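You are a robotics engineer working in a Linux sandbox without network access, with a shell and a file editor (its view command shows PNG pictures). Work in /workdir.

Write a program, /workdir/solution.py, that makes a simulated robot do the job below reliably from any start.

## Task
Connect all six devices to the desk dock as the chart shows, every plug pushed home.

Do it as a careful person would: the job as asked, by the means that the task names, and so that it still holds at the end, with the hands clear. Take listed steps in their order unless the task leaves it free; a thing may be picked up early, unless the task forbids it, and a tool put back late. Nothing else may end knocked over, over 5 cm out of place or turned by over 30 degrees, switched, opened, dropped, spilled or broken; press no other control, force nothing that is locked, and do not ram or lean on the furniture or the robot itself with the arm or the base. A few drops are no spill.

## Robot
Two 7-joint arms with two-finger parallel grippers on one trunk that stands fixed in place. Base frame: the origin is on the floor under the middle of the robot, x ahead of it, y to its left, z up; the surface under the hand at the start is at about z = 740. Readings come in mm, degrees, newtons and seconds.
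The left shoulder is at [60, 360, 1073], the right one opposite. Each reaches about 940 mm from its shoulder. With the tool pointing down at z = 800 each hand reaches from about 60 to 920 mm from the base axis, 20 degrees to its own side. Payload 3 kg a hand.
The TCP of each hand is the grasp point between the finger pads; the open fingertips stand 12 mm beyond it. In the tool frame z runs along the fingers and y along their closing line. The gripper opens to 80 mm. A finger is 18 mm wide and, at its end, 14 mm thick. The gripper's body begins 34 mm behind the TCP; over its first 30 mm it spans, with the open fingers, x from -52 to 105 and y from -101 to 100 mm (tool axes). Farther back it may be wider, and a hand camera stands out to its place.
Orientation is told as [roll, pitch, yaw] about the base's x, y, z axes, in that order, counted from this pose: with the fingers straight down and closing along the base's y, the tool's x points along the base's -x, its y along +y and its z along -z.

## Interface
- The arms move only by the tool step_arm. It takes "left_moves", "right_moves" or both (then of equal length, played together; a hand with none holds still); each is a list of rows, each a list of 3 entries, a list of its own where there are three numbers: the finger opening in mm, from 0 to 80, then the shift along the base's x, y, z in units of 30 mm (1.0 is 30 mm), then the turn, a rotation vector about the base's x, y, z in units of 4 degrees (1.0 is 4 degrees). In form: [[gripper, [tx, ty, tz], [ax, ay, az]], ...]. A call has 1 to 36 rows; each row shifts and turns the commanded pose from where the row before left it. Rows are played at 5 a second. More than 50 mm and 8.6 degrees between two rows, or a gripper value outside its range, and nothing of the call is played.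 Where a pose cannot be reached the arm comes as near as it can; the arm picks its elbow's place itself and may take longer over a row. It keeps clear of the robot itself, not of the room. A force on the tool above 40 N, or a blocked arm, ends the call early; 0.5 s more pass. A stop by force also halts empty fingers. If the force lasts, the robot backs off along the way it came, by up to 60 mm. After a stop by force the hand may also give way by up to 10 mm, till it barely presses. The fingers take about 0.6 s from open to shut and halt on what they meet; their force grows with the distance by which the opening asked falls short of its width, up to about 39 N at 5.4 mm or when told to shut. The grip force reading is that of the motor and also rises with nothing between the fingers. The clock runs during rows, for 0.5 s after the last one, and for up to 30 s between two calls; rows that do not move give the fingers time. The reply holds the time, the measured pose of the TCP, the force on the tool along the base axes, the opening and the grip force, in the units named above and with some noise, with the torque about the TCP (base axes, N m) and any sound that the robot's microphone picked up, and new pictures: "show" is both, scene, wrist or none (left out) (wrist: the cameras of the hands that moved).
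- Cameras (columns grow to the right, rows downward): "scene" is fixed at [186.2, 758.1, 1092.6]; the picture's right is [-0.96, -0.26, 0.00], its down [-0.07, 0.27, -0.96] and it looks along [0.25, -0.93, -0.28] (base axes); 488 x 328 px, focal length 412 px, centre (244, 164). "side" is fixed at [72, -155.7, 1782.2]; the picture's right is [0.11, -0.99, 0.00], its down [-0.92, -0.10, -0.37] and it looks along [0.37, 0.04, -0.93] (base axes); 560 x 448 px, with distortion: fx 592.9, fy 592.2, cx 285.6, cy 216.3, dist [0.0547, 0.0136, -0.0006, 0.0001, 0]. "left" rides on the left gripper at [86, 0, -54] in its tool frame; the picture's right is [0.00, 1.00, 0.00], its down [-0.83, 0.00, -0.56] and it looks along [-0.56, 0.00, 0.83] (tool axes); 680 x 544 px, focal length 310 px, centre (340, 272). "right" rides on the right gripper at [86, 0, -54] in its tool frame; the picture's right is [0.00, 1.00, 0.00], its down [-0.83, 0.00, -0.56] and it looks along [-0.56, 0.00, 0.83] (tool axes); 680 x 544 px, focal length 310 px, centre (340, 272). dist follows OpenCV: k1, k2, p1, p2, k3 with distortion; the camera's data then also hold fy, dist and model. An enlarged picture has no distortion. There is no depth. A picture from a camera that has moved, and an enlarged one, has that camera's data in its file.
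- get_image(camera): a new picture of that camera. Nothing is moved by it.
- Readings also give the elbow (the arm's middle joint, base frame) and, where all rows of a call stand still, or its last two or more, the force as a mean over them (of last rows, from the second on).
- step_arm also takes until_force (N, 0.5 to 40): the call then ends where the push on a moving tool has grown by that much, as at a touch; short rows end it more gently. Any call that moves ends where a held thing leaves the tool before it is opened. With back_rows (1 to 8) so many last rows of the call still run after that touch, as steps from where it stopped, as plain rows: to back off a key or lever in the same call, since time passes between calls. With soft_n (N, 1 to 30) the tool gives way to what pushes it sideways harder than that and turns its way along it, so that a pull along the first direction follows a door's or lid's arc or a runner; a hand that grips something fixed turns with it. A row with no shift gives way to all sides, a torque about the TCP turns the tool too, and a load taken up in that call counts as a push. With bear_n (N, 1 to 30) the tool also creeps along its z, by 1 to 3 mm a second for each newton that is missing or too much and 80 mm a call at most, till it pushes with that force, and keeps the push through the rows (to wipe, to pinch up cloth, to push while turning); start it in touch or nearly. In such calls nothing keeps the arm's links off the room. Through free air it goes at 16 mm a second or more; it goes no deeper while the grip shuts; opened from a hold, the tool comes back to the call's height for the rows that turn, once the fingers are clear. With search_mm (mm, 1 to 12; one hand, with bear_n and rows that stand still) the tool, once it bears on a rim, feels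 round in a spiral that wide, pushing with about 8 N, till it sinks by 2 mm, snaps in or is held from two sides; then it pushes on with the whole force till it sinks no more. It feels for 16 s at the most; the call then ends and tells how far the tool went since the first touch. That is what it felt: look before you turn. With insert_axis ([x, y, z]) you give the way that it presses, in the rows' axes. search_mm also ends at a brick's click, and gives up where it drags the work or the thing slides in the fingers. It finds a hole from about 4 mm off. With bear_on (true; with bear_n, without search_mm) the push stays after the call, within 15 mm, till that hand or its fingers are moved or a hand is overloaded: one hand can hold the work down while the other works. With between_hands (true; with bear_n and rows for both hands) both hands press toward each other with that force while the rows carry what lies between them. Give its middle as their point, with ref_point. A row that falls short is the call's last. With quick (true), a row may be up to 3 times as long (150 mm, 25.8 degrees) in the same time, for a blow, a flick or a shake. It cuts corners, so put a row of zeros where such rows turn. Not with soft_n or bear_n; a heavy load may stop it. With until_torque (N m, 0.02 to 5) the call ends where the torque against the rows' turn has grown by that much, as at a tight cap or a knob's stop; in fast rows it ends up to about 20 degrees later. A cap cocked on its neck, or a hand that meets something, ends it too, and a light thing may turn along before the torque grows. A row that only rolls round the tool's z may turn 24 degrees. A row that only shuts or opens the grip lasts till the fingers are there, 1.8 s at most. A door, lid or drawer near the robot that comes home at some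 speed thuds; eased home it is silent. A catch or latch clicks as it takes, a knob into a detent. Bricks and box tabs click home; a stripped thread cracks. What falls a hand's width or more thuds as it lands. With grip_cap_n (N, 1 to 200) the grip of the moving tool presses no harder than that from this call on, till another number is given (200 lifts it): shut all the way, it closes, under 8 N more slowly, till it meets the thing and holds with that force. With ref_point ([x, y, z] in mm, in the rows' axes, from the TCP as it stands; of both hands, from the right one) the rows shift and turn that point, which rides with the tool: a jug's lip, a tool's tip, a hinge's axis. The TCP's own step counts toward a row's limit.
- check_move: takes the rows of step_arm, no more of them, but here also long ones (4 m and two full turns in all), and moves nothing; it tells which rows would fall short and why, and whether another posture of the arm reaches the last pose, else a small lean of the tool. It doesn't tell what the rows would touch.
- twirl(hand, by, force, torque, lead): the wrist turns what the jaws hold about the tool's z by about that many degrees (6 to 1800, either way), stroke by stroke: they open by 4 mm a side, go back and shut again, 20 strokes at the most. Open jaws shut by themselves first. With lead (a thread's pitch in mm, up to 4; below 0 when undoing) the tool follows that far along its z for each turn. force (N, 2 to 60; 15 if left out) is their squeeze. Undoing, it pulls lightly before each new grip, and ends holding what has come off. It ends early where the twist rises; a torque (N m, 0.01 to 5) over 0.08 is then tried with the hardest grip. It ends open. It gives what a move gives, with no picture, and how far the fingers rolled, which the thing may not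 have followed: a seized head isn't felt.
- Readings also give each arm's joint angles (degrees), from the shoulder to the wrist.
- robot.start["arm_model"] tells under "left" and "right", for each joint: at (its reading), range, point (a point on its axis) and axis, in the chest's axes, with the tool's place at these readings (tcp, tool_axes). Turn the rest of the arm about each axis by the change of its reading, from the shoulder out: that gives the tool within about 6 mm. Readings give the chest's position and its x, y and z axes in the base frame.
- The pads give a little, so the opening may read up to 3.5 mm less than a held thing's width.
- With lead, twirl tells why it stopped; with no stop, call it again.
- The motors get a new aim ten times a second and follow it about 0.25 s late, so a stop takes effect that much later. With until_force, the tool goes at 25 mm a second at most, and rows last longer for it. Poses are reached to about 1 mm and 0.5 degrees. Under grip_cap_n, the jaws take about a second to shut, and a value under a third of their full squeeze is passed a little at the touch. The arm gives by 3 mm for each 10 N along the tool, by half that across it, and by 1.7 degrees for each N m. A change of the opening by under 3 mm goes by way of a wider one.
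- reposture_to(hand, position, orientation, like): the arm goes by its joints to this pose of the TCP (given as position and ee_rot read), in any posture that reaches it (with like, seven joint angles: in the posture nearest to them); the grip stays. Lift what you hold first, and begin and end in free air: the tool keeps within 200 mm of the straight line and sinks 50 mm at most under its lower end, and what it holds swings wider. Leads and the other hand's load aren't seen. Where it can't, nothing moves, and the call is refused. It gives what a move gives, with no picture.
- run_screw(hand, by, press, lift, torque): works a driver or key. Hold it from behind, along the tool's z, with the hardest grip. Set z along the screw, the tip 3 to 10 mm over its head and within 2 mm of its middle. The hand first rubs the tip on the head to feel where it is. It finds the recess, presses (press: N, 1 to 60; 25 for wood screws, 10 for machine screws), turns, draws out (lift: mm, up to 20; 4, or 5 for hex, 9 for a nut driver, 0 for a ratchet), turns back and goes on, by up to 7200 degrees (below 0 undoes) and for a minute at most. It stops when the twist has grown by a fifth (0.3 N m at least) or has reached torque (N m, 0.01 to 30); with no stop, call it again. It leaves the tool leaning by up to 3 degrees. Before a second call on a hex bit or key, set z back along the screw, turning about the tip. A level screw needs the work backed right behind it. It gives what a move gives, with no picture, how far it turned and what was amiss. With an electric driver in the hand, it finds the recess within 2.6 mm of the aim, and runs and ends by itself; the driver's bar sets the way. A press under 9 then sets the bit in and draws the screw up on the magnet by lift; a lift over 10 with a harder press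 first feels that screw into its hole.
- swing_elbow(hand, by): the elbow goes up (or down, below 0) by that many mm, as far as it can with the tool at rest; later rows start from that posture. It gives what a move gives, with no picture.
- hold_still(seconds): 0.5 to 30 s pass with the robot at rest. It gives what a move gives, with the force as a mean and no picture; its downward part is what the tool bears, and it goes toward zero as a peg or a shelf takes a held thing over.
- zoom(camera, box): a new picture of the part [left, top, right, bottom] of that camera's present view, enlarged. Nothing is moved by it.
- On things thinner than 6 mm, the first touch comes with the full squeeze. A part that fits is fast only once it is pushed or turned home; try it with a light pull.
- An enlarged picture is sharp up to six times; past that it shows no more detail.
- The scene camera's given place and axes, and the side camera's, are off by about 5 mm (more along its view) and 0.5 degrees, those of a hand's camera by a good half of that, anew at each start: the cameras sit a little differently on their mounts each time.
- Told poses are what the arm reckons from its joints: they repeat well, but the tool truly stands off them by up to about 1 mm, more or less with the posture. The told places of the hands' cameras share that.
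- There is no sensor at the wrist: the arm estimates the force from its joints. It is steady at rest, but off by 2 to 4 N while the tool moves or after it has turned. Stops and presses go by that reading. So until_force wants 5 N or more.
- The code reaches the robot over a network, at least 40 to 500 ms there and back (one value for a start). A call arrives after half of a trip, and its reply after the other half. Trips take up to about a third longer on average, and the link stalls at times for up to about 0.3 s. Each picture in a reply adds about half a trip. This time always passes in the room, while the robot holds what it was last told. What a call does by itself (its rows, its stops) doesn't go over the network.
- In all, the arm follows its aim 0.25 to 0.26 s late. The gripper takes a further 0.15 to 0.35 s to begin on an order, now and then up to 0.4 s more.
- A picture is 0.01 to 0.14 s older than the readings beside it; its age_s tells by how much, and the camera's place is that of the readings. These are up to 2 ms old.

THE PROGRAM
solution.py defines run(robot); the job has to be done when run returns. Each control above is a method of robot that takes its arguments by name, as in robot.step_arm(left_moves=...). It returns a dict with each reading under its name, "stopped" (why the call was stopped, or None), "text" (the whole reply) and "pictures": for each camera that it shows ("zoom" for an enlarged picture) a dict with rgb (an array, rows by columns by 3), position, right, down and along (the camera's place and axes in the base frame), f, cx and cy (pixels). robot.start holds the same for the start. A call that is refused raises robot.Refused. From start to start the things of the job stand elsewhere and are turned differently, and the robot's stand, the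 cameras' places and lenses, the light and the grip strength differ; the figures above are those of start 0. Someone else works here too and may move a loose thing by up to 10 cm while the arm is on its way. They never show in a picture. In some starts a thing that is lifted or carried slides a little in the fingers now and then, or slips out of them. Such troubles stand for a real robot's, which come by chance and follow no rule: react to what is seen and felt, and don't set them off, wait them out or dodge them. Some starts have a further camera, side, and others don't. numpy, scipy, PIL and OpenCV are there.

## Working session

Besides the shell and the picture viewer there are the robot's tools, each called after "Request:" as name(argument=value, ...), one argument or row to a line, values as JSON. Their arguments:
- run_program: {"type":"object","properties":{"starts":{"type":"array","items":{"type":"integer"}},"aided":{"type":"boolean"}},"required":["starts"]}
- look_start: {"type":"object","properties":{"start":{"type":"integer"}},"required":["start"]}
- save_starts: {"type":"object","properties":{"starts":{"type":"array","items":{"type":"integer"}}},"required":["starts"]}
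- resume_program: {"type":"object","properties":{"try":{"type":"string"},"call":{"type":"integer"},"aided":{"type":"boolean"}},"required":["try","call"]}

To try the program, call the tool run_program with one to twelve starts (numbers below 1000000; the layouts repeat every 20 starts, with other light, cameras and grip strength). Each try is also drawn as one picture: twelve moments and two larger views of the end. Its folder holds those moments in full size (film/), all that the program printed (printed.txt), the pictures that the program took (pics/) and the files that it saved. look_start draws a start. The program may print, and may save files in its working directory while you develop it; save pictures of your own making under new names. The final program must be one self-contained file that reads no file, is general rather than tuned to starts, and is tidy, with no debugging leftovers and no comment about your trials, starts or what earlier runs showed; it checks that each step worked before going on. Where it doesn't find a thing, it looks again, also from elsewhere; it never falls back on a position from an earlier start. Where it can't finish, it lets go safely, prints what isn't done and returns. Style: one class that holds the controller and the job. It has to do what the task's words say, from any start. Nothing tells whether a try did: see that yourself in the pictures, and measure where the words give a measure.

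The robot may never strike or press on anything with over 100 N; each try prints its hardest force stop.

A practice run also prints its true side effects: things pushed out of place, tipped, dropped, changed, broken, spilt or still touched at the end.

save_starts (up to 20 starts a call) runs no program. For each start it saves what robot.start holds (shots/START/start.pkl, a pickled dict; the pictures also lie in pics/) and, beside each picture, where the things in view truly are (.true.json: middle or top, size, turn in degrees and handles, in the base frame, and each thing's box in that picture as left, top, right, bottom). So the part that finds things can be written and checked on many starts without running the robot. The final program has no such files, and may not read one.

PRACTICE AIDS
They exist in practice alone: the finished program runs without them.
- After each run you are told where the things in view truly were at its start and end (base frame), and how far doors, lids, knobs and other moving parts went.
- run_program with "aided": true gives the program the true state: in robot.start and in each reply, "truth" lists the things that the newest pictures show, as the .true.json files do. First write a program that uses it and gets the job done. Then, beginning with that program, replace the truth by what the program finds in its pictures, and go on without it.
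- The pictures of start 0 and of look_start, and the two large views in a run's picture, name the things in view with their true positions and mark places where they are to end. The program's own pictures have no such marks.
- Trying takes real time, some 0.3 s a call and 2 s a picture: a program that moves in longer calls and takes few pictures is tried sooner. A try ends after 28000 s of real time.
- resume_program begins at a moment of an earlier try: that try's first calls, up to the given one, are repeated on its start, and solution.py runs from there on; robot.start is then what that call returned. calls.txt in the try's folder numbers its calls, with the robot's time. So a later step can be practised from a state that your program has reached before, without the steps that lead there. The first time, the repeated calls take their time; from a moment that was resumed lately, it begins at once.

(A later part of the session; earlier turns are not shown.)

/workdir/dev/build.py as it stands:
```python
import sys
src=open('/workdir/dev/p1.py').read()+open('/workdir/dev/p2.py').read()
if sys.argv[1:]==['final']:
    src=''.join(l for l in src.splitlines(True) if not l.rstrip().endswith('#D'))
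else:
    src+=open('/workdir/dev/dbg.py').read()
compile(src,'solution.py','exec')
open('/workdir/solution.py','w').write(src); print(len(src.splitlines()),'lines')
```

```bash
cd /workdir; sed -n 400,770p dev/p2.py
```

```text
                        best = cost, grasp, drawn, towed.pose
        if best is None:
            raise RuntimeError(f'the {plug.colour} lead is out of reach of the fingers')
        self.note('DRAW', plug.colour, plug.pose, round(best[0]), best[1][0], best[2][0], best[3])  #D
        return best[1:]

    def awkwardness(self, plug, margin, cloud):
        """What speaks against a plug lying there: the loops of other leads, and lack of room to grip it."""
        usual = holding(Thing(lean=14, ahead=-20, above=15.5), plug.pose, 0)
        room = self.clearance([usual], LEADS[plug.colour].width + 10, cloud)[0]
        return 6 * sum(self.intrusion(colour, plug, margin) for colour in LEADS) + 60 * max(6 - room, 0)

    def draw_out(self, hand, view, plug):
        """Draws a plug over the desk by its lead."""
        self.missed.discard(plug.colour)
        grasp, drawn, towed = self.plan_draw(view, plug)
        self.drawn_at.append(grasp[0][:2])
        self.opening[hand] = 20.
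        self.travel(hand, moved(grasp, 34 * UP), plug)
        self.reach(hand, moved(grasp, 26 * UP), within=1.)
        if self.move(hand, moved(grasp, 8 * UP), pace=4., until_force=9):
            self.move(hand, moved(grasp, -3 * UP), pace=1.5, until_force=5)
        else:
            self.suspect_near()
        if self.pose(hand)[0][2] > grasp[0][2] + 2.5:
            self.shift(hand, 30 * UP, pace=15.)
            raise RuntimeError(f'the fingers do not get down to the desk beside the {plug.colour} lead')
        # Fully shut fingers would squeeze the lead out.
        self.set_fingers(hand, 2.5)
        self.move(hand, drawn, pace=5., until_force=10)
        self.let_go(hand, 16, 30)
        plug.pose = towed

    def plug_for(self, port):
        """Of a lead's loose plugs, the one at the port's end of it."""
        outward = -port.side if port.device is self.dock else port.side
        return max(self.loose(port.colour), key=lambda plug: plug.pose[1] * outward)

    def sight_plug(self, hand, plug, port):
        """Looks at a plug from close by until it lies where the camera was aimed, and in the open; gives it as seen."""
        draws = 0
        for _ in range(7):
            self.take_over(HANDS[hand])
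            grip = self.plan_grip(plug, port)
            self.opening[hand], lean = 44., grip.lean if grip else 10
            place = spot(plug.pose, -BODY / 2, 0, 0)
            self.travel(hand, self.vantage(place, np.clip(plug.pose[2], -45, 45), lean, 100, 125 - 1.5 * lean))
            view = self.look(hand)
            self.scan([view], np.array([place[0] - 90, min(place[0] + 130, self.rail), place[1] - 140, place[1] + 140]), .42)
            seen = list(self.plugs)
            self.search_plugs(hand, plug.colour)
            if not self.loose(plug.colour):
                break
            old = plug.pose
            plug = self.plug_for(port) if port else min(self.loose(plug.colour), key=lambda p: np.abs(p.pose - old)[:2].sum())
            self.note('sighted', plug.colour, old, '->', plug.pose, round(plug.quality, 2))  #D
            if any(plug is other for other in seen) and np.linalg.norm(plug.pose[:2] - old[:2]) < 35:
                awkward = plug.colour in self.missed or self.covered(view, plug) or not self.plan_grip(plug, None)
                if not awkward or draws == 2:
                    return plug
                draws += 1
                self.attempt(self.draw_out, hand, view, plug)
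        raise RuntimeError(f'the {plug.colour} plug is not to be seen')

    def seek_plug(self, hand, port):
        self.search_plugs(hand, port.colour)
        if not self.loose(port.colour):
            raise RuntimeError(f'no loose {port.colour} plug is to be seen')
        return self.sight_plug(hand, self.plug_for(port), port)

    def grasp(self, hand, plug, grip):
        """Closes the fingers on a plug, and notes in the grip how it sits in them."""
        grasp = holding(grip, plug.pose, plug.axis)
        self.note('pick', plug.colour, grip)  #D
        self.opening[hand] = grip.opening
        self.travel(hand, moved(grasp, 22 * UP), plug)
        self.reach(hand, moved(grasp, 14 * UP), within=.8)
        if not self.move(hand, grasp, pace=3., until_force=9):
            self.shift(hand, .7 * UP)
        for second in (False, True):
            if second:
                # A cable may lie beside the plug: close above it.
                self.set_fingers(hand, grip.opening)
                self.move(hand, moved(grasp, 4.2 * UP))
            ahead, _, above = local(self.pose(hand)[0], plug.pose) - plug.axis * UP
            if above > grip.above + 6:
                break
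            # Lightly at first, so as not to crush a cable against the plug.
            self.set_fingers(hand, 0, 10)
            self.note('light', round(self.width(hand) - grip.width, 1), self.state[hand + '_grasp_force'])  #D
            if abs(self.width(hand) - grip.width) < 2:
                self.set_fingers(hand, 0)
            self.note('gripped', round(self.width(hand) - grip.width, 1), 'ahead', round(ahead, 1), 'high', round(above - grip.above, 1), self.state[hand + '_wrist_force'])  #D
            if abs(self.width(hand) - grip.width + .8) < 1.5:
                grip.ahead, grip.above = ahead, above
                self.plugs = [other for other in self.plugs if other is not plug]
                self.load[hand] = self.as_load(plug, holding(grip, plug.pose, plug.axis))
                self.load[hand].grip = grip
                return
        self.missed.add(plug.colour)
        self.let_go(hand, grip.opening, 35)
        raise RuntimeError(f'the fingers did not close on the {plug.colour} plug alone')

    def pick(self, hand, plug, grip, alone=True):
        """Grips and lifts a plug, after drawing it from under a cable that lies across its front.
        If it has to come alone and another lead comes with it, it is put back."""
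        self.grasp(hand, plug, grip)
        start, cloud = self.pose(hand), self.obstacles()
        draped = np.abs(local(self.cables, plug.pose)[:, :2] - [4, 0]) < [plug.lead.tip + 4, plug.lead.width / 2 + 10]
        self.note('draped', draped.all(1).sum())  #D
        for back in (32, 24, 16) if draped.all(1).sum() > 12 else ():
            drawn = moved(start, 5 * UP - back * heading(plug.pose[2]))
            if drawn[0][0] > 335 and self.clearance(along([start, drawn]), grip.width, cloud, self.load[hand]).min() > .5:
                self.move(hand, drawn, pace=6., until_force=12)
                break
        low = self.pose(hand)
        self.shift(hand, (start[0][2] + PORT_HEIGHT + 18 - plug.axis - low[0][2]) * UP, pace=12.)
        self.check_hold(hand)
        if alone and grip.lean < 25 and self.entangled(self.look(hand, self.pose(hand)[0], 3)):
            self.move(hand, low, pace=4., until_force=9)
            self.let_go(hand, grip.opening, 35)
            self.plugs.append(self.new_plug(plug.colour, plug.pose + (low[0] - start[0]) * [1, 1, 0]))
            self.missed.add(plug.colour)
            raise RuntimeError(f'another lead came along with the {plug.colour} plug')

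    def check_hold(self, hand):
        load = self.load[hand]
        if self.width(hand) < load.grip.width - 4:
            self.let_go(hand, load.grip.width + 5, 35)
            raise RuntimeError(f'the {load.thing.colour} plug slipped out of the fingers')

    def lay_down(self, hand, limit):
        """Lays the held plug on a free spot nearby, with its front short of that x."""
        self.check_hold(hand)
        load = self.load[hand]
        plug, grip = load.thing, load.grip
        x, y = self.pose(hand)[0][:2]
        cloud, best = self.obstacles(), None
        for front, across in itertools.product(np.arange(limit, min(limit, 370) - 1, -15), range(-96, 97, 8)):
            plug.pose = pose = np.array([front, y + across, 0.])
            cables = np.abs(local(self.cables, pose)[:, :2] + [BODY / 2, 0]) < [BODY / 2 + 8, plug.lead.width / 2 + 18]
            cost = np.hypot(front + grip.ahead - x, across) + min(cables.all(1).sum(), 60)
            if best is None or cost < best[0]:
                cost += self.awkwardness(plug, 32, cloud)
            if best is None or cost < best[0]:
                cost += 60 * max(6 - self.clearance([holding(grip, pose, plug.axis)], grip.width + 10, cloud, load)[0], 0)
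            if best is None or cost < best[0]:
                best = cost, pose
        plug = self.new_plug(plug.colour, best[1])
        down = holding(grip, plug.pose, plug.axis)
        self.note('lay down', plug.colour, best)  #D
        self.travel(hand, moved(down, 35 * UP))
        self.reach(hand, moved(down, 14 * UP))
        self.move(hand, down, pace=2.5, until_force=7)
        self.let_go(hand, grip.width + 10, 35)
        self.plugs.append(plug)

    def clear_away(self, hand, plug, limit):
        """Moves a plug that lies in the way, or where it can't be gripped well, to a free spot."""
        plug = self.sight_plug(hand, plug, None)
        grip = self.plan_grip(plug, None)
        if not grip:
            raise RuntimeError(f'the {plug.colour} plug is out of reach of the fingers')
        self.pick(hand, plug, grip)
        self.lay_down(hand, limit)

    # ------------------------------------------------------------------ plugging in

    def in_the_way(self, port):
        return [plug for plug in self.plugs if self.intrusion(port.colour, plug, 20)]

    def connect(self, port):
        if not port.device.seated:
            self.seat(port.device)
        if not port.device.seated:
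            raise RuntimeError(f'no room to push the {port.device.name} against the rail')
        hand = self.take_over(port.side)
        plug = self.seek_plug(hand, port)
        for other in self.in_the_way(port):
            self.note('WAY', other.colour, other.pose, round(self.intrusion(port.colour, other, 20)))  #D
            self.attempt(self.clear_away, hand, other, self.rail - 112)
            plug = self.seek_plug(hand, port)
        if not self.plan_grip(plug, port):
            self.clear_away(hand, plug, self.rail - 150)
            plug = self.seek_plug(hand, port)
        grip = self.plan_grip(plug, port)
        if not grip:
            raise RuntimeError(f'no room for the fingers at the {port.colour} plug')
        self.pick(hand, plug, grip, port.tries < 4)
        self.line_up(hand, port)
        self.push_home(hand, port)
        if port.firm:
            port.mark = self.gauge(port)
        else:
            self.inspect(port)

    def line_up(self, hand, port):
        """Sights the port over the held plug, and brings the tip before it."""
        grip, tip, device = self.load[hand].grip, LEADS[port.colour].tip, port.device

        def aim(gap, rise=0.):
            return holding(grip, self.port_pose(port), PORT_HEIGHT + rise, tip + gap)
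        self.travel(hand, aim(30, 18))
        self.reach(hand, aim(30, -7 - max(grip.lean - 14, 0) / 3))
        self.check_hold(hand)
        view = self.look(hand, spot(self.port_pose(port), 0, 0, PORT_HEIGHT), 4)
        (side, up), quality = self.find_port(view, port, 8)
        self.note('port', port.colour, device.name, round(side, 1), round(up, 1), round(quality, 2))  #D
        clear = quality > (.8 if port.tries < 3 else .6)
        if clear and abs(up - .5) > 3 and port.tries < 4:
            # The arm reckons its height wrongly, or the device has moved; the next sighting tells which.
            self.height_error[hand] = np.clip(self.height_error[hand] - up, -5, 5)
            clear = False
        if not clear:
            device.seated = False
            raise RuntimeError(f'the {port.colour} port of the {device.name} is not where it was')
        device.pose[1] += side
        self.reach(hand, aim(15), aim(5), pace=10., within=.7)
        self.check_hold(hand)

    def push_home(self, hand, port):
        """Pushes the held plug in until it bears hard, and lets go of it; it is firm once it has clicked."""
        lead, device = LEADS[port.colour], port.device
        home, way = holding(self.load[hand].grip, self.port_pose(port), PORT_HEIGHT), heading(device.pose[2])
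        self.move(hand, moved(home, 5.5 * way), pace=2.5, until_force=24)
        searched = False
        for step in range(12):
            short, push = (home[0] - self.pose(hand)[0]) @ way, -way @ self.state[hand + '_wrist_force']
            port.firm = port.firm or 'snap' in str(self.state.get('heard'))
            port.filled = port.filled or port.firm or short < 4
            self.note('INSERT', port.colour, device.name, 'snap', port.firm, 'short', (home[0] - self.pose(hand)[0]).round(1), self.state[hand + '_wrist_force'], bool(self.state['stopped']), self.state.get('heard'))  #D
            entered = port.filled or short < lead.tip - 3
            slipped = self.width(hand) < lead.width - 4 or (port.firm and short < -8)
            if push > (16 if port.firm else 26) or slipped or step == 11 or (searched and not entered):
                break
            if entered:
                self.shift(hand, 2.2 * way)
            else:
                self.shift(hand, 0, bear_n=20, search_mm=5, insert_axis=way.tolist())
                searched = True
        device.seated = device.seated and port.filled and short > -9
        if not port.filled:
            self.shift(hand, -30 * way, pace=8.)
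            raise RuntimeError(f'the {port.colour} plug does not enter the port of the {device.name}')
        self.let_go(hand, lead.width + 5, 35)

    def view_port(self, port, lean, back, height, zoom=1):
        hand, home = self.take_over(port.side), self.port_pose(port)
        self.opening[hand] = 44.
        self.travel(hand, self.vantage(spot(home, -BODY / 2, 0, 0), 0, lean, back, height))
        return self.look(hand, spot(home, -BODY / 2, 0, PORT_HEIGHT), zoom)

    def gauge(self, port):
        """How far forward the plug in a port stands, as seen from nearly straight above."""
        return self.find_shoulder(self.view_port(port, 0, 32, port.device.height + 90, 3), port)

    def inspect(self, port):
        """Tells whether a plug is still as far in as when it was pushed home. If it isn't, or is in
        doubt, it is gripped again and pushed; a port that is seen to be empty is noted."""
        if port.mark and -.9 < (self.gauge(port) or 0) - port.mark < 4:
            return True
        for again in (False, True):
            if again:
                self.locate(port.device)
            view, home = self.view_port(port, 14, 110, 135), self.port_pose(port)
            plug = self.fit_plug([view], self.new_plug(port.colour, home, PORT_HEIGHT), self.standing(), (3.5, 2.5, 1.5, 1))
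            ahead, side, _ = local(spot(plug.pose, 0, 0, 0), home)
            seen = plug.quality > .3 and abs(side) < 7 and -plug.lead.tip - 2 < ahead < 12
            empty = self.find_port(view, port, 8)[1] > .82
            self.note('inspect', port.colour, port.device.name, empty, port.firm, round(ahead, 1), round(side, 1), round(plug.pose[2] - home[2]), round(plug.quality, 2))  #D
            if seen and not empty:
                break
        if empty and not seen:
            port.filled, port.firm, port.mark = False, False, None
            return False
        if port.firm and not port.mark and not (seen and ahead < -3.5):
            return True
        self.note('REPRESS', port.colour, port.device.name)  #D
        port.device.pose[1] += side * seen
        plug.pose = np.r_[spot(self.port_pose(port), ahead * seen, 0, 0)[:2], home[2]]
        hand, grip = self.take_over(port.side), self.plan_grip(plug, port)
        if not grip:
            raise RuntimeError(f'no room for the fingers at the {port.colour} plug')
        self.grasp(hand, plug, grip)
        self.push_home(hand, port)
        port.firm, port.mark = True, self.gauge(port)
        return False

    # ------------------------------------------------------------------ the job

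    def attempt(self, step, *things):
        """Runs a step and gives its result; if it fails, says why, frees the hands and looks at what they met."""
        try:
            return step(*things)
        except (RuntimeError, self.robot.Refused) as trouble:
            print(f'{self.state["time"]:.0f} s: {trouble}')
            self.note('TROUBLE', trouble)  #D
            self.troubles += 1
        for hand in HANDS:
            try:
                if self.load[hand]:
                    self.lay_down(hand, self.rail - 150)
            except (RuntimeError, self.robot.Refused):
                if self.load[hand]:
                    self.shift(hand, (DESK + 17 - self.pose(hand)[0][2]) * UP, pace=4., until_force=7)
                    self.let_go(hand, self.width(hand) + 10, 40)
        suspects, self.suspects = self.suspects, []
        for device in suspects:
            with suppress(RuntimeError, self.robot.Refused):
                self.locate(device)

    def drawback(self, port):
        """What speaks against doing this port next. A lead goes into the dock first, inner leads before the
        outer ones that loop round them, and no lead should come to lie on another's plug."""
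        early = port.device is not self.dock and len(self.open_ports(port.colour)) > 1
        inner = sum(encloses(port.colour, colour) for colour in LEADS if self.open_ports(colour))
        idle = not self.tucked('left' if port.side > 0 else 'right')
        return 50 * port.tries + 140 * (early + inner) + 10 * idle + 15 * len(self.in_the_way(port))

    def seat_all(self):
        """Seats the dock, then side by side the devices, the foremost first."""
        others = sorted(self.standing(self.dock), key=lambda d: d.pose[0] if d.pose[0] < self.rail else 0)
        left = [device for device in others if device.pose[1] > self.middle]
        right = [device for device in others if device.pose[1] <= self.middle]
        for device in [self.dock] + 2 * left + 2 * right:
            if not device.seated:
                self.attempt(self.seat, device)

    def to_do(self):
        return [port for port in self.ports
                if not port.filled and port.tries < MOST_TRIES and self.troubles < MOST_TROUBLES]

    def connect_all(self):
        if self.to_do():
            self.seat_all()
        while self.to_do():
            port = min(self.to_do(), key=self.drawback)
            self.note('NEXT', port.colour, port.device.name, *[f'{p.colour[:3]}{self.drawback(p):.0f}' for p in self.to_do()])  #D
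            port.tries += 1
            self.attempt(self.connect, port)

    def inspect_all(self):
        """Looks at every plug that is in, the working hand's first; tells whether all of them are home."""
        first = 1 if self.tucked('left') else -1
        filled = [port for port in self.ports if port.filled]
        filled.sort(key=lambda port: (-first * port.side, -first * self.port_pose(port)[1]))
        return all([self.attempt(self.inspect, port) for port in filled])

    def work(self):
        for _ in range(2):
            if self.rail is None:
                self.attempt(self.survey)
        for _ in range(4 if self.rail else 0):
            self.connect_all()
            if self.troubles >= MOST_TROUBLES or self.inspect_all():
                break
        for hand in HANDS:
            self.attempt(self.park, hand)
        for port in self.ports:
            if not port.filled:
                print(f'Not done: the {port.colour} plug in the {port.device.name}.')
            elif not port.firm:
                print(f'Not made sure of: that the {port.colour} plug is home in the {port.device.name}.')


def run(robot):
    DockJob(robot).work()
```

```bash
cd /workdir; python dev/build.py; cp dev/p1.py dev/p1_032.py; cp dev/p2.py dev/p2_032.py
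```

```text
1429 lines
```

Request:
run_program(
  starts=[165,169,171,176,177,160,162,163,166,172,178,179],
)

```text
start 165: the program ran to its end; ended at 643 s after 391 calls; force stops 3, the hardest at 40 N; side effects: none; picture: runs/032_start165/film.png
truly, at the start (base frame, mm): yellow lead middle [410.0, 133.0, 743.0]; yellow plug middle [527.0, -58.0, 747.0], turned -93.0 degrees; yellow plug middle [543.0, 313.0, 747.0], turned -93.0 degrees; blue lead middle [333.0, 75.0, 742.0]; blue plug middle [397.0, -60.0, 745.0], turned -104.0 degrees; blue plug middle [452.0, 164.0, 745.0], turned -104.0 degrees; black lead middle [503.0, 96.0, 744.0]; black plug middle [538.0, 35.0, 745.0], turned -90.0 degrees; green lead middle [431.0, -208.0, 746.0]; green plug middle [502.0, -169.0, 746.0], turned -96.0 degrees; green plug middle [491.0, -264.0, 746.0], turned -99.0 degrees; red lead middle [388.0, -233.0, 743.0]; red plug middle [468.0, -109.0, 745.0], turned -83.0 degrees; red plug middle [493.0, -334.0, 746.0], turned -82.0 degrees; white lead middle [467.0, -318.0, 742.0]; white plug middle [551.0, -110.0, 745.0], turned -81.0 degrees
truly, at the end (base frame, mm): yellow lead middle [477.0, 152.0, 749.0]; yellow plug middle [595.0, -41.0, 768.0], turned -90.0 degrees; yellow plug middle [595.0, 310.0, 768.0], turned -90.0 degrees; blue lead middle [490.0, 105.0, 752.0]; blue plug middle [593.0, -3.0, 768.0], turned -90.0 degrees; blue plug middle [578.0, 218.0, 768.0], turned -90.0 degrees; black lead middle [524.0, 85.0, 751.0]; black plug middle [593.0, 35.0, 768.0], turned -90.0 degrees; green lead middle [531.0, -197.0, 762.0]; green plug middle [596.0, -155.0, 768.0], turned -90.0 degrees; green plug middle [600.0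, -239.0, 768.0], turned -90.0 degrees; red lead middle [505.0, -234.0, 752.0]; red plug middle [592.0, -117.0, 768.0], turned -90.0 degrees; red plug middle [602.0, -348.0, 768.0], turned -90.0 degrees; white lead middle [462.0, -259.0, 750.0]; white plug middle [593.0, -79.0, 768.0], turned -90.0 degrees
t 643.1 views 82 calls 391

start 169: the program ran to its end; ended at 545 s after 341 calls; force stops 1, the hardest at 40 N; side effects: none; picture: runs/032_start169/film.png
truly, at the start (base frame, mm): yellow lead middle [297.0, 126.0, 742.0]; yellow plug middle [422.0, -60.0, 747.0], turned -90.0 degrees; yellow plug middle [422.0, 311.0, 747.0], turned -90.0 degrees; blue lead middle [346.0, 124.0, 742.0]; blue plug middle [408.0, -12.0, 745.0], turned -105.0 degrees; blue plug middle [467.0, 212.0, 745.0], turned -105.0 degrees; black lead middle [393.0, 98.0, 744.0]; black plug middle [426.0, 35.0, 745.0], turned -92.0 degrees; green lead middle [388.0, -189.0, 743.0]; green plug middle [457.0, -149.0, 745.0], turned -95.0 degrees; green plug middle [450.0, -240.0, 745.0], turned -95.0 degrees; red lead middle [347.0, -236.0, 742.0]; red plug middle [419.0, -107.0, 745.0], turned -80.0 degrees; red plug middle [458.0, -335.0, 745.0], turned -80.0 degrees; white lead middle [317.0, -237.0, 742.0]; white plug middle [489.0, -80.0, 745.0], turned -103.0 degrees
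truly, at the end (base frame, mm): yellow lead middle [416.0, 142.0, 749.0]; yellow plug middle [545.0, -37.0, 768.0], turned -90.0 degrees; yellow plug middle [545.0, 327.0, 768.0], turned -90.0 degrees; blue lead middle [439.0, 105.0, 753.0]; blue plug middle [543.0, 1.0, 768.0], turned -90.0 degrees; blue plug middle [528.0, 215.0, 768.0], turned -90.0 degrees; black lead middle [469.0, 83.0, 752.0]; black plug middle [543.0, 39.0, 768.0], turned -90.0 degrees; green lead middle [482.0, -199.0, 764.0]; green plug middle [545.0, -151.0, 768.0], turned -90.0 degrees; green plug middle [550.0, -244.0, 768.0], turned -90.0 degrees; red lead middle [456.0, -231.0, 752.0]; red plug middle [542.0, -113.0, 768.0], turned -90.0 degrees; red plug middle [552.0, -347.0, 768.0], turned -90.0 degrees; white lead middle [408.0, -265.0, 750.0]; white plug middle [543.0, -75.0, 768.0], turned -90.0 degrees
345 s: the left hand falls short
346 s: the left hand falls short
347 s: the left hand falls short
t 544.9 views 76 calls 341

start 171: the program ran to its end; ended at 715 s after 425 calls; force stops 0; side effects: none; picture: runs/032_start171/film.png
truly, at the start (base frame, mm): yellow lead middle [351.0, 149.0, 742.0]; yellow plug middle [480.0, -35.0, 747.0], turned -89.0 degrees; yellow plug middle [474.0, 336.0, 747.0], turned -89.0 degrees; blue lead middle [380.0, 112.0, 742.0]; blue plug middle [476.0, -3.0, 745.0], turned -91.0 degrees; blue plug middle [475.0, 228.0, 745.0], turned -89.0 degrees; black lead middle [405.0, 113.0, 744.0]; black plug middle [431.0, 46.0, 745.0], turned -99.0 degrees; green lead middle [421.0, -199.0, 743.0]; green plug middle [490.0, -157.0, 745.0], turned -94.0 degrees; green plug middle [484.0, -249.0, 745.0], turned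 -94.0 degrees; red lead middle [350.0, -237.0, 742.0]; red plug middle [413.0, -103.0, 745.0], turned -76.0 degrees; red plug middle [467.0, -328.0, 745.0], turned -76.0 degrees; white lead middle [339.0, -292.0, 743.0]; white plug middle [496.0, -115.0, 745.0], turned -98.0 degrees
truly, at the end (base frame, mm): yellow lead middle [418.0, 136.0, 748.0]; yellow plug middle [544.0, -49.0, 767.0], turned -93.0 degrees; yellow plug middle [545.0, 322.0, 768.0], turned -90.0 degrees; blue lead middle [440.0, 94.0, 751.0]; blue plug middle [543.0, -12.0, 767.0], turned -89.0 degrees; blue plug middle [528.0, 206.0, 768.0], turned -90.0 degrees; black lead middle [465.0, 73.0, 752.0]; black plug middle [543.0, 26.0, 768.0], turned -90.0 degrees; green lead middle [483.0, -214.0, 764.0]; green plug middle [546.0, -164.0, 768.0], turned -90.0 degrees; green plug middle [551.0, -262.0, 768.0], turned -90.0 degrees; red lead middle [455.0, -240.0, 752.0]; red plug middle [542.0, -126.0, 767.0], turned -90.0 degrees; red plug middle [552.0, -357.0, 768.0], turned -90.0 degrees; white lead middle [411.0, -291.0, 750.0]; white plug middle [543.0, -88.0, 768.0], turned -90.0 degrees
517 s: the fingers did not close on the white plug alone
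t 714.7 views 95 calls 425

start 176: the program ran to its end; ended at 1731 s after 831 calls; force stops 0; side effects: dk router tipped; picture: runs/032_start176/film.png
truly, at the start (base frame, mm): yellow lead middle [370.0, 75.0, 736.0]; yellow plug middle [499.0, -108.0, 747.0], turned -89.0 degrees; yellow plug middle [492.0, 263.0, 747.0], turned -89.0 degrees; blue lead middle [516.0, 110.0, 742.0]; blue plug middle [614.0, -2.0, 745.0], turned -87.0 degrees; blue plug middle [606.0, 229.0, 745.0], turned -88.0 degrees; black lead middle [523.0, 82.0, 746.0]; black plug middle [546.0, 13.0, 746.0], turned -102.0 degrees; green lead middle [520.0, -276.0, 743.0]; green plug middle [588.0, -233.0, 745.0], turned -92.0 degrees; green plug middle [584.0, -325.0, 745.0], turned -92.0 degrees; red lead middle [453.0, -277.0, 742.0]; red plug middle [546.0, -162.0, 745.0], turned -90.0 degrees; red plug middle [545.0, -393.0, 745.0], turned -90.0 degrees; white lead middle [456.0, -317.0, 742.0]; white plug middle [576.0, -128.0, 745.0], turned -89.0 degrees
truly, at the end (base frame, mm): yellow lead middle [447.0, 73.0, 746.0]; yellow plug middle [645.0, -91.0, 768.0], turned -90.0 degrees; yellow plug middle [492.0, 263.0, 747.0], turned -89.0 degrees; blue lead middle [541.0, 56.0, 753.0]; blue plug middle [643.0, -53.0, 768.0], turned -90.0 degrees; blue plug middle [628.0, 169.0, 768.0], turned -90.0 degrees; black lead middle [572.0, 41.0, 752.0]; black plug middle [643.0, -15.0, 768.0], turned -90.0 degrees; green lead middle [583.0, -255.0, 764.0]; green plug middle [646.0, -205.0, 768.0], turned -90.0 degrees; green plug middle [651.0, -304.0, 768.0], turned -90.0 degrees; red lead middle [555.0, -283.0, 752.0]; red plug middle [642.0,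 -167.0, 768.0], turned -90.0 degrees; red plug middle [652.0, -397.0, 768.0], turned -90.0 degrees; white lead middle [511.0, -310.0, 749.0]; white plug middle [643.0, -129.0, 768.0], turned -90.0 degrees
196 s: the router is not to be seen
393 s: the router is not to be seen
471 s: the microphone does not come to stand against the rail
1007 s: the router is not to be seen
1174 s: the router is not to be seen
1343 s: the router is not to be seen
1511 s: the router is not to be seen
1673 s: the router is not to be seen
Not done: the yellow plug in the router.
t 1731.3 views 348 calls 831

start 177: the program ran to its end; ended at 538 s after 340 calls; force stops 1, the hardest at 40 N; side effects: none; picture: runs/032_start177/film.png
truly, at the start (base frame, mm): yellow lead middle [351.0, 148.0, 742.0]; yellow plug middle [482.0, -33.0, 747.0], turned -88.0 degrees; yellow plug middle [470.0, 338.0, 747.0], turned -88.0 degrees; blue lead middle [392.0, 108.0, 742.0]; blue plug middle [498.0, 3.0, 745.0], turned -84.0 degrees; blue plug middle [474.0, 233.0, 745.0], turned -84.0 degrees; black lead middle [448.0, 104.0, 744.0]; black plug middle [483.0, 42.0, 745.0], turned -91.0 degrees; green lead middle [372.0, -199.0, 745.0]; green plug middle [448.0, -168.0, 746.0], turned -103.0 degrees; green plug middle [425.0, -260.0, 746.0], turned -104.0 degrees; red lead middle [421.0, -243.0, 742.0]; red plug middle [505.0, -121.0, 745.0], turned -86.0 degrees; red plug middle [523.0, -351.0, 745.0], turned -86.0 degrees; white lead middle [360.0, -274.0, 742.0]; white plug middle [483.0, -87.0, 745.0], turned -90.0 degrees
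truly, at the end (base frame, mm): yellow lead middle [412.0, 140.0, 749.0]; yellow plug middle [545.0, -34.0, 768.0], turned -90.0 degrees; yellow plug middle [545.0, 314.0, 768.0], turned -90.0 degrees; blue lead middle [438.0, 105.0, 752.0]; blue plug middle [543.0, 4.0, 768.0], turned -90.0 degrees; blue plug middle [528.0, 211.0, 768.0], turned -90.0 degrees; black lead middle [471.0, 92.0, 751.0]; black plug middle [543.0, 42.0, 768.0], turned -90.0 degrees; green lead middle [482.0, -196.0, 763.0]; green plug middle [545.0, -147.0, 768.0], turned -90.0 degrees; green plug middle [551.0, -245.0, 768.0], turned -90.0 degrees; red lead middle [457.0, -229.0, 751.0]; red plug middle [542.0, -109.0, 767.0], turned -90.0 degrees; red plug middle [552.0, -348.0, 768.0], turned -90.0 degrees; white lead middle [415.0, -261.0, 749.0]; white plug middle [543.0, -71.0, 768.0], turned -90.0 degrees
174 s: the right hand falls short
t 537.7 views 74 calls 340

start 160: the program ran to its end; ended at 539 s after 332 calls; force stops 0; side effects: none; picture: runs/032_start160/film.png
truly, at the start (base frame, mm): yellow lead middle [311.0, 77.0, 742.0]; yellow plug middle [458.0, -92.0, 747.0], turned -83.0 degrees; yellow plug middle [413.0, 276.0, 747.0], turned -83.0 degrees; blue lead middle [376.0, 76.0, 743.0]; blue plug middle [461.0, -43.0, 745.0], turned -93.0 degrees; blue plug middle [480.0, 187.0, 745.0], turned -92.0 degrees; black lead middle [393.0, 82.0, 745.0]; black plug middle [422.0, 22.0, 745.0], turned -96.0 degrees; green lead middle [381.0, -279.0, 745.0]; green plug middle [421.0, -212.0, 746.0], turned -68.0 degrees; green plug middle [461.0, -286.0, 745.0], turned -61.0 degrees; red lead middle [394.0, -285.0, 742.0]; red plug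 middle [496.0, -178.0, 745.0], turned -93.0 degrees; red plug middle [478.0, -408.0, 745.0], turned -95.0 degrees; white lead middle [331.0, -312.0, 742.0]; white plug middle [459.0, -129.0, 745.0], turned -91.0 degrees
truly, at the end (base frame, mm): yellow lead middle [420.0, 97.0, 749.0]; yellow plug middle [545.0, -91.0, 768.0], turned -90.0 degrees; yellow plug middle [545.0, 291.0, 768.0], turned -90.0 degrees; blue lead middle [444.0, 51.0, 754.0]; blue plug middle [543.0, -53.0, 768.0], turned -90.0 degrees; blue plug middle [528.0, 181.0, 768.0], turned -90.0 degrees; black lead middle [464.0, 41.0, 752.0]; black plug middle [543.0, -15.0, 768.0], turned -90.0 degrees; green lead middle [482.0, -252.0, 763.0]; green plug middle [545.0, -205.0, 768.0], turned -90.0 degrees; green plug middle [551.0, -297.0, 768.0], turned -90.0 degrees; red lead middle [456.0, -285.0, 752.0]; red plug middle [542.0, -167.0, 768.0], turned -90.0 degrees; red plug middle [552.0, -402.0, 768.0], turned -90.0 degrees; white lead middle [413.0, -311.0, 749.0]; white plug middle [543.0, -129.0, 768.0], turned -90.0 degrees
t 538.7 views 75 calls 332

start 162: the program ran to its end; ended at 474 s after 305 calls; force stops 1, the hardest at 40 N; side effects: none; picture: runs/032_start162/film.png
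truly, at the start (base frame, mm): yellow lead middle [432.0, 244.0, 743.0]; yellow plug middle [571.0, 66.0, 747.0], turned -87.0 degrees; yellow plug middle [545.0, 436.0, 747.0], turned -86.0 degrees; blue lead middle [426.0, 237.0, 743.0]; blue plug middle [499.0, 107.0, 745.0], turned -100.0 degrees; blue plug middle [538.0, 335.0, 745.0], turned -102.0 degrees; black lead middle [542.0, 276.0, 744.0]; black plug middle [545.0, 205.0, 745.0], turned -118.0 degrees; green lead middle [457.0, -87.0, 746.0]; green plug middle [519.0, -41.0, 746.0], turned -89.0 degrees; green plug middle [528.0, -122.0, 746.0], turned -82.0 degrees; red lead middle [492.0, -129.0, 742.0]; red plug middle [584.0, -13.0, 745.0], turned -90.0 degrees; red plug middle [586.0, -244.0, 745.0], turned -89.0 degrees; white lead middle [391.0, -171.0, 742.0]; white plug middle [470.0, 39.0, 745.0], turned -77.0 degrees
truly, at the end (base frame, mm): yellow lead middle [529.0, 239.0, 749.0]; yellow plug middle [645.0, 59.0, 768.0], turned -90.0 degrees; yellow plug middle [645.0, 419.0, 768.0], turned -90.0 degrees; blue lead middle [543.0, 218.0, 754.0]; blue plug middle [643.0, 97.0, 768.0], turned -90.0 degrees; blue plug middle [628.0, 340.0, 768.0], turned -90.0 degrees; black lead middle [574.0, 204.0, 751.0]; black plug middle [643.0, 135.0, 768.0], turned -90.0 degrees; green lead middle [582.0, -103.0, 763.0]; green plug middle [645.0, -55.0, 768.0], turned -90.0 degrees; green plug middle [651.0, -149.0, 768.0], turned -90.0 degrees; red lead middle [555.0, -134.0, 752.0]; red plug middle [642.0, -17.0, 768.0], turned -90.0 degrees; red plug middle [652.0, -249.0, 768.0], turned -90.0 degrees; white lead middle [513.0, -161.0, 749.0]; white plug middle [643.0, 21.0, 768.0], turned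 -90.0 degrees
t 474.2 views 71 calls 305

start 163: the program ran to its end; ended at 521 s after 305 calls; force stops 1, the hardest at 40 N; side effects: none; picture: runs/032_start163/film.png
truly, at the start (base frame, mm): yellow lead middle [354.0, 84.0, 742.0]; yellow plug middle [474.0, -105.0, 747.0], turned -92.0 degrees; yellow plug middle [484.0, 266.0, 747.0], turned -92.0 degrees; blue lead middle [444.0, 63.0, 742.0]; blue plug middle [538.0, -53.0, 745.0], turned -90.0 degrees; blue plug middle [538.0, 178.0, 745.0], turned -90.0 degrees; black lead middle [494.0, 38.0, 744.0]; black plug middle [533.0, -21.0, 745.0], turned -86.0 degrees; green lead middle [471.0, -244.0, 743.0]; green plug middle [546.0, -213.0, 745.0], turned -102.0 degrees; green plug middle [527.0, -303.0, 745.0], turned -102.0 degrees; red lead middle [414.0, -271.0, 742.0]; red plug middle [515.0, -163.0, 745.0], turned -94.0 degrees; red plug middle [498.0, -393.0, 745.0], turned -94.0 degrees; white lead middle [414.0, -315.0, 742.0]; white plug middle [538.0, -129.0, 745.0], turned -90.0 degrees
truly, at the end (base frame, mm): yellow lead middle [464.0, 79.0, 749.0]; yellow plug middle [595.0, -96.0, 768.0], turned -90.0 degrees; yellow plug middle [595.0, 259.0, 768.0], turned -90.0 degrees; blue lead middle [490.0, 50.0, 753.0]; blue plug middle [593.0, -58.0, 768.0], turned -90.0 degrees; blue plug middle [578.0, 164.0, 768.0], turned -90.0 degrees; black lead middle [518.0, 26.0, 749.0]; black plug middle [593.0, -20.0, 767.0], turned -89.0 degrees; green lead middle [533.0, -260.0, 764.0]; green plug middle [596.0, -209.0, 768.0], turned -90.0 degrees; green plug middle [601.0, -310.0, 768.0], turned -90.0 degrees; red lead middle [506.0, -290.0, 752.0];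 red plug middle [592.0, -171.0, 768.0], turned -90.0 degrees; red plug middle [602.0, -407.0, 768.0], turned -90.0 degrees; white lead middle [462.0, -316.0, 749.0]; white plug middle [593.0, -133.0, 768.0], turned -90.0 degrees
t 520.7 views 70 calls 305

start 166: the program ran to its end; ended at 589 s after 369 calls; force stops 4, the hardest at 40 N; side effects: none; picture: runs/032_start166/film.png
truly, at the start (base frame, mm): yellow lead middle [350.0, 183.0, 742.0]; yellow plug middle [480.0, 0.0, 747.0], turned -89.0 degrees; yellow plug middle [472.0, 371.0, 747.0], turned -89.0 degrees; blue lead middle [373.0, 135.0, 742.0]; blue plug middle [498.0, 52.0, 745.0], turned -73.0 degrees; blue plug middle [429.0, 273.0, 745.0], turned -73.0 degrees; black lead middle [421.0, 157.0, 744.0]; black plug middle [457.0, 97.0, 745.0], turned -89.0 degrees; green lead middle [373.0, -149.0, 743.0]; green plug middle [449.0, -123.0, 745.0], turned -106.0 degrees; green plug middle [425.0, -211.0, 745.0], turned -106.0 degrees; red lead middle [342.0, -200.0, 743.0]; red plug middle [422.0, -85.0, 746.0], turned -90.0 degrees; red plug middle [449.0, -308.0, 745.0], turned -89.0 degrees; white lead middle [357.0, -219.0, 743.0]; white plug middle [499.0, -45.0, 745.0], turned -95.0 degrees
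truly, at the end (base frame, mm): yellow lead middle [417.0, 193.0, 749.0]; yellow plug middle [545.0, 13.0, 768.0], turned -90.0 degrees; yellow plug middle [545.0, 379.0, 768.0], turned -90.0 degrees; blue lead middle [440.0, 158.0, 752.0]; blue plug middle [543.0, 51.0, 768.0], turned -90.0 degrees; blue plug middle [528.0, 271.0, 768.0], turned -90.0 degrees; black lead middle [465.0, 139.0, 751.0]; black plug middle [543.0, 89.0, 768.0], turned -90.0 degrees; green lead middle [482.0, -146.0, 763.0]; green plug middle [545.0, -101.0, 768.0], turned -90.0 degrees; green plug middle [551.0, -192.0, 768.0], turned -90.0 degrees; red lead middle [454.0, -180.0, 754.0]; red plug middle [542.0, -63.0, 768.0], turned -90.0 degrees; red plug middle [552.0, -293.0, 768.0], turned -90.0 degrees; white lead middle [430.0, -208.0, 750.0]; white plug middle [543.0, -25.0, 768.0], turned -90.0 degrees
t 588.5 views 80 calls 369

start 172: the program ran to its end; ended at 664 s after 352 calls; force stops 1, the hardest at 40 N; side effects: none; picture: runs/032_start172/film.png
truly, at the start (base frame, mm): yellow lead middle [295.0, 174.0, 742.0]; yellow plug middle [381.0, -33.0, 747.0], turned -102.0 degrees; yellow plug middle [455.0, 331.0, 747.0], turned -102.0 degrees; blue lead middle [394.0, 113.0, 742.0]; blue plug middle [488.0, -3.0, 745.0], turned -90.0 degrees; blue plug middle [488.0, 228.0, 745.0], turned -90.0 degrees; black lead middle [424.0, 100.0, 744.0]; black plug middle [458.0, 38.0, 745.0], turned -92.0 degrees; green lead middle [399.0, -225.0, 745.0]; green plug middle [471.0, -192.0, 745.0], turned -99.0 degrees; green plug middle [460.0, -273.0, 745.0], turned -93.0 degrees; red lead middle [406.0, -247.0, 744.0]; red plug middle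 [487.0, -132.0, 745.0], turned -93.0 degrees; red plug middle [508.0, -360.0, 745.0], turned -90.0 degrees; white lead middle [308.0, -290.0, 742.0]; white plug middle [414.0, -93.0, 745.0], turned -85.0 degrees
truly, at the end (base frame, mm): yellow lead middle [418.0, 148.0, 749.0]; yellow plug middle [545.0, -36.0, 768.0], turned -90.0 degrees; yellow plug middle [545.0, 337.0, 768.0], turned -90.0 degrees; blue lead middle [442.0, 113.0, 752.0]; blue plug middle [543.0, 2.0, 768.0], turned -90.0 degrees; blue plug middle [528.0, 228.0, 768.0], turned -90.0 degrees; black lead middle [471.0, 87.0, 751.0]; black plug middle [543.0, 40.0, 768.0], turned -90.0 degrees; green lead middle [481.0, -192.0, 762.0]; green plug middle [545.0, -150.0, 768.0], turned -90.0 degrees; green plug middle [550.0, -233.0, 768.0], turned -90.0 degrees; red lead middle [465.0, -243.0, 759.0]; red plug middle [542.0, -112.0, 768.0], turned -90.0 degrees; red plug middle [552.0, -353.0, 768.0], turned -90.0 degrees; white lead middle [414.0, -261.0, 749.0]; white plug middle [543.0, -74.0, 768.0], turned -90.0 degrees
t 664.1 views 76 calls 352

start 178: the program ran to its end; ended at 567 s after 333 calls; force stops 0; side effects: none; picture: runs/032_start178/film.png
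truly, at the start (base frame, mm): yellow lead middle [400.0, 157.0, 744.0]; yellow plug middle [547.0, -5.0, 747.0], turned -84.0 degrees; yellow plug middle [505.0, 363.0, 747.0], turned -78.0 degrees; blue lead middle [365.0, 145.0, 742.0]; blue plug middle [476.0, 44.0, 745.0], turned -83.0 degrees; blue plug middle [443.0, 270.0, 745.0], turned -82.0 degrees; black lead middle [501.0, 144.0, 744.0]; black plug middle [540.0, 84.0, 745.0], turned -87.0 degrees; green lead middle [437.0, -196.0, 743.0]; green plug middle [486.0, -132.0, 745.0], turned -72.0 degrees; green plug middle [514.0, -220.0, 745.0], turned -72.0 degrees; red lead middle [423.0, -158.0, 742.0]; red plug middle [539.0, -65.0, 745.0], turned -102.0 degrees; red plug middle [490.0, -291.0, 745.0], turned -102.0 degrees; white lead middle [315.0, -215.0, 737.0]; white plug middle [382.0, -13.0, 745.0], turned -81.0 degrees
truly, at the end (base frame, mm): yellow lead middle [469.0, 204.0, 749.0]; yellow plug middle [595.0, 18.0, 768.0], turned -90.0 degrees; yellow plug middle [595.0, 396.0, 768.0], turned -90.0 degrees; blue lead middle [492.0, 169.0, 752.0]; blue plug middle [593.0, 56.0, 768.0], turned -90.0 degrees; blue plug middle [578.0, 287.0, 768.0], turned -90.0 degrees; black lead middle [522.0, 140.0, 751.0]; black plug middle [593.0, 94.0, 768.0], turned -90.0 degrees; green lead middle [532.0, -142.0, 763.0]; green plug middle [595.0, -96.0, 768.0], turned -90.0 degrees; green plug middle [600.0, -188.0, 768.0], turned -90.0 degrees; red lead middle [506.0, -175.0, 752.0]; red plug middle [592.0, -57.0, 768.0], turned -90.0 degrees; red plug middle [602.0, -291.0, 768.0], turned -90.0 degrees; white lead middle [461.0, -198.0, 749.0]; white plug middle [593.0, -19.0, 768.0], turned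 -90.0 degrees
237 s: the red plug slipped out of the fingers
t 566.8 views 73 calls 333

start 179: the program ran to its end; ended at 539 s after 334 calls; force stops 0; side effects: none; picture: runs/032_start179/film.png
truly, at the start (base frame, mm): yellow lead middle [436.0, 142.0, 742.0]; yellow plug middle [565.0, -41.0, 747.0], turned -89.0 degrees; yellow plug middle [558.0, 329.0, 747.0], turned -89.0 degrees; blue lead middle [375.0, 104.0, 744.0]; blue plug middle [473.0, -11.0, 746.0], turned -91.0 degrees; blue plug middle [467.0, 213.0, 746.0], turned -94.0 degrees; black lead middle [483.0, 130.0, 744.0]; black plug middle [510.0, 64.0, 745.0], turned -98.0 degrees; green lead middle [435.0, -227.0, 743.0]; green plug middle [464.0, -152.0, 745.0], turned -56.0 degrees; green plug middle [515.0, -228.0, 745.0], turned -56.0 degrees; red lead middle [395.0, -233.0, 745.0]; red plug middle [460.0, -101.0, 746.0], turned -78.0 degrees; red plug middle [511.0, -327.0, 745.0], turned -78.0 degrees; white lead middle [412.0, -264.0, 742.0]; white plug middle [527.0, -76.0, 745.0], turned -92.0 degrees
truly, at the end (base frame, mm): yellow lead middle [469.0, 145.0, 749.0]; yellow plug middle [595.0, -41.0, 768.0], turned -90.0 degrees; yellow plug middle [595.0, 335.0, 768.0], turned -90.0 degrees; blue lead middle [492.0, 110.0, 753.0]; blue plug middle [593.0, -3.0, 768.0], turned -90.0 degrees; blue plug middle [578.0, 228.0, 768.0], turned -90.0 degrees; black lead middle [517.0, 92.0, 751.0]; black plug middle [593.0, 35.0, 768.0], turned -90.0 degrees; green lead middle [532.0, -201.0, 764.0]; green plug middle [595.0, -155.0, 768.0], turned -90.0 degrees; green plug middle [600.0, -246.0, 768.0], turned -90.0 degrees; red lead middle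 [503.0, -229.0, 752.0]; red plug middle [592.0, -117.0, 768.0], turned -90.0 degrees; red plug middle [602.0, -339.0, 768.0], turned -90.0 degrees; white lead middle [461.0, -261.0, 748.0]; white plug middle [593.0, -79.0, 768.0], turned -90.0 degrees
t 538.5 views 75 calls 334
```

```bash
cd /workdir; bash dev/lg.sh 032
```

```text
== 032_start160 t 538.7 views 75 calls 332
  CARRY gre/doc gre/spe red/doc red/mic whi/doc whi/pro bla/doc blu/doc blu/dri yel/doc yel/rou
== 032_start162 t 474.2 views 71 calls 305
  [STOP#49] gre/doc gre/spe red/doc red/mic whi/doc dr38 whi/pro bla/doc blu/doc blu/dri yel/doc yel/rou
== 032_start163 t 520.7 views 70 calls 305
  [STOP#15] gre/doc gre/spe red/doc red/mic whi/doc whi/pro bla/doc blu/doc blu/dri yel/doc yel/rou sh(v61 bla doc 4.4 -1.4 moved -0.8)
== 032_start165 t 643.1 views 82 calls 391
  CARRY LAY [STOP#68] [STOP#69] [STOP#77] gre/doc sh(v27 gre doc 3.8 -4.0 moved None) gre/spe LAY bla/doc blu/doc dr46 blu/dri yel/doc yel/rou red/doc WAY(whi 14) LAY dr30 red/mic whi/doc whi/pro sh(v74 gre doc 3.8 -4.4 moved -0.4)
== 032_start166 t 588.5 views 80 calls 369
  [STOP#16] CARRY [STOP#43] [STOP#50] [STOP#69] gre/doc gre/spe LAY bla/doc ~ blu/doc blu/dri yel/doc yel/rou red/doc WAY(whi 3) LAY red/mic ~ whi/doc whi/pro
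== 032_start169 t 544.9 views 76 calls 341
  [STOP#15] CARRY gre/doc gre/spe red/doc red/mic whi/doc whi/pro bla/doc 
  !! t345 #206 v44 the left hand falls short
 bla/doc 
  !! t346 #207 v44 the left hand falls short
 bla/doc 
  !! t347 #208 v44 the left hand falls short
 blu/doc WAY(bla 19) LAY blu/dri yel/doc yel/rou bla/doc
== 032_start171 t 714.7 views 95 calls 425
  gre/doc gre/spe bla/doc blu/doc blu/dri yel/doc yel/rou red/doc WAY(whi 10) LAY dr25 red/mic whi/doc 
  !! t517 #296 v57 the fingers did not close on the white plug alone
 whi/doc whi/pro sh(v75 red doc 3.6 -3.2 moved -2.6) insp(v76 red False True -1.2 -1.2 -5 0.5) REPRESS sh(v79 yel doc 5.0 -2.4 moved -0.8) sh(v88 yel doc 5.1 -2.4 moved -0.8)
== 032_start172 t 664.1 views 76 calls 352
  [STOP#15] CARRY bla/doc blu/doc blu/dri yel/doc yel/rou gre/doc WAY(red 5) LAY gre/spe dr13 red/doc red/mic whi/doc whi/pro
== 032_start176 t 1731.3 views 348 calls 831
  CARRY LAY 
  !! t196 #89 v38 the router is not to be seen
 
  !! t393 #175 v81 the router is not to be seen
 CARRY CARRY CARRY CARRY CARRY CARRY CARRY 
  !! t471 #214 v95 the microphone does not come to stand against the rail
 gre/doc gre/spe red/doc red/mic whi/doc whi/pro bla/doc WAY(blu 35) LAY blu/doc blu/dri yel/doc yel/rou 
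  !! t1007 #514 v181 the router is not to be seen
 yel/rou 
  !! t1174 #586 v220 the router is not to be seen
 yel/rou 
  !! t1343 #658 v259 the router is not to be seen
 yel/rou 
  !! t1511 #730 v298 the router is not to be seen
 yel/rou 
  !! t1673 #802 v337 the router is not to be seen

== 032_start177 t 537.7 views 74 calls 340
  [STOP#15] gre/doc gre/spe LAY 
  !! t174 #100 v25 the right hand falls short
 LAY bla/doc blu/doc blu/dri yel/doc yel/rou gre/spe red/doc red/mic whi/doc whi/pro
== 032_start178 t 566.8 views 73 calls 333
  CARRY gre/doc gre/spe dr29 red/doc 
  !! t237 #124 v28 the red plug slipped out of the fingers
 bla/doc blu/doc blu/dri yel/doc yel/rou red/doc red/mic whi/doc whi/pro
== 032_start179 t 538.5 views 75 calls 334
  CARRY LAY gre/doc gre/spe red/doc red/mic whi/doc whi/pro bla/doc blu/doc blu/dri yel/doc yel/rou
```

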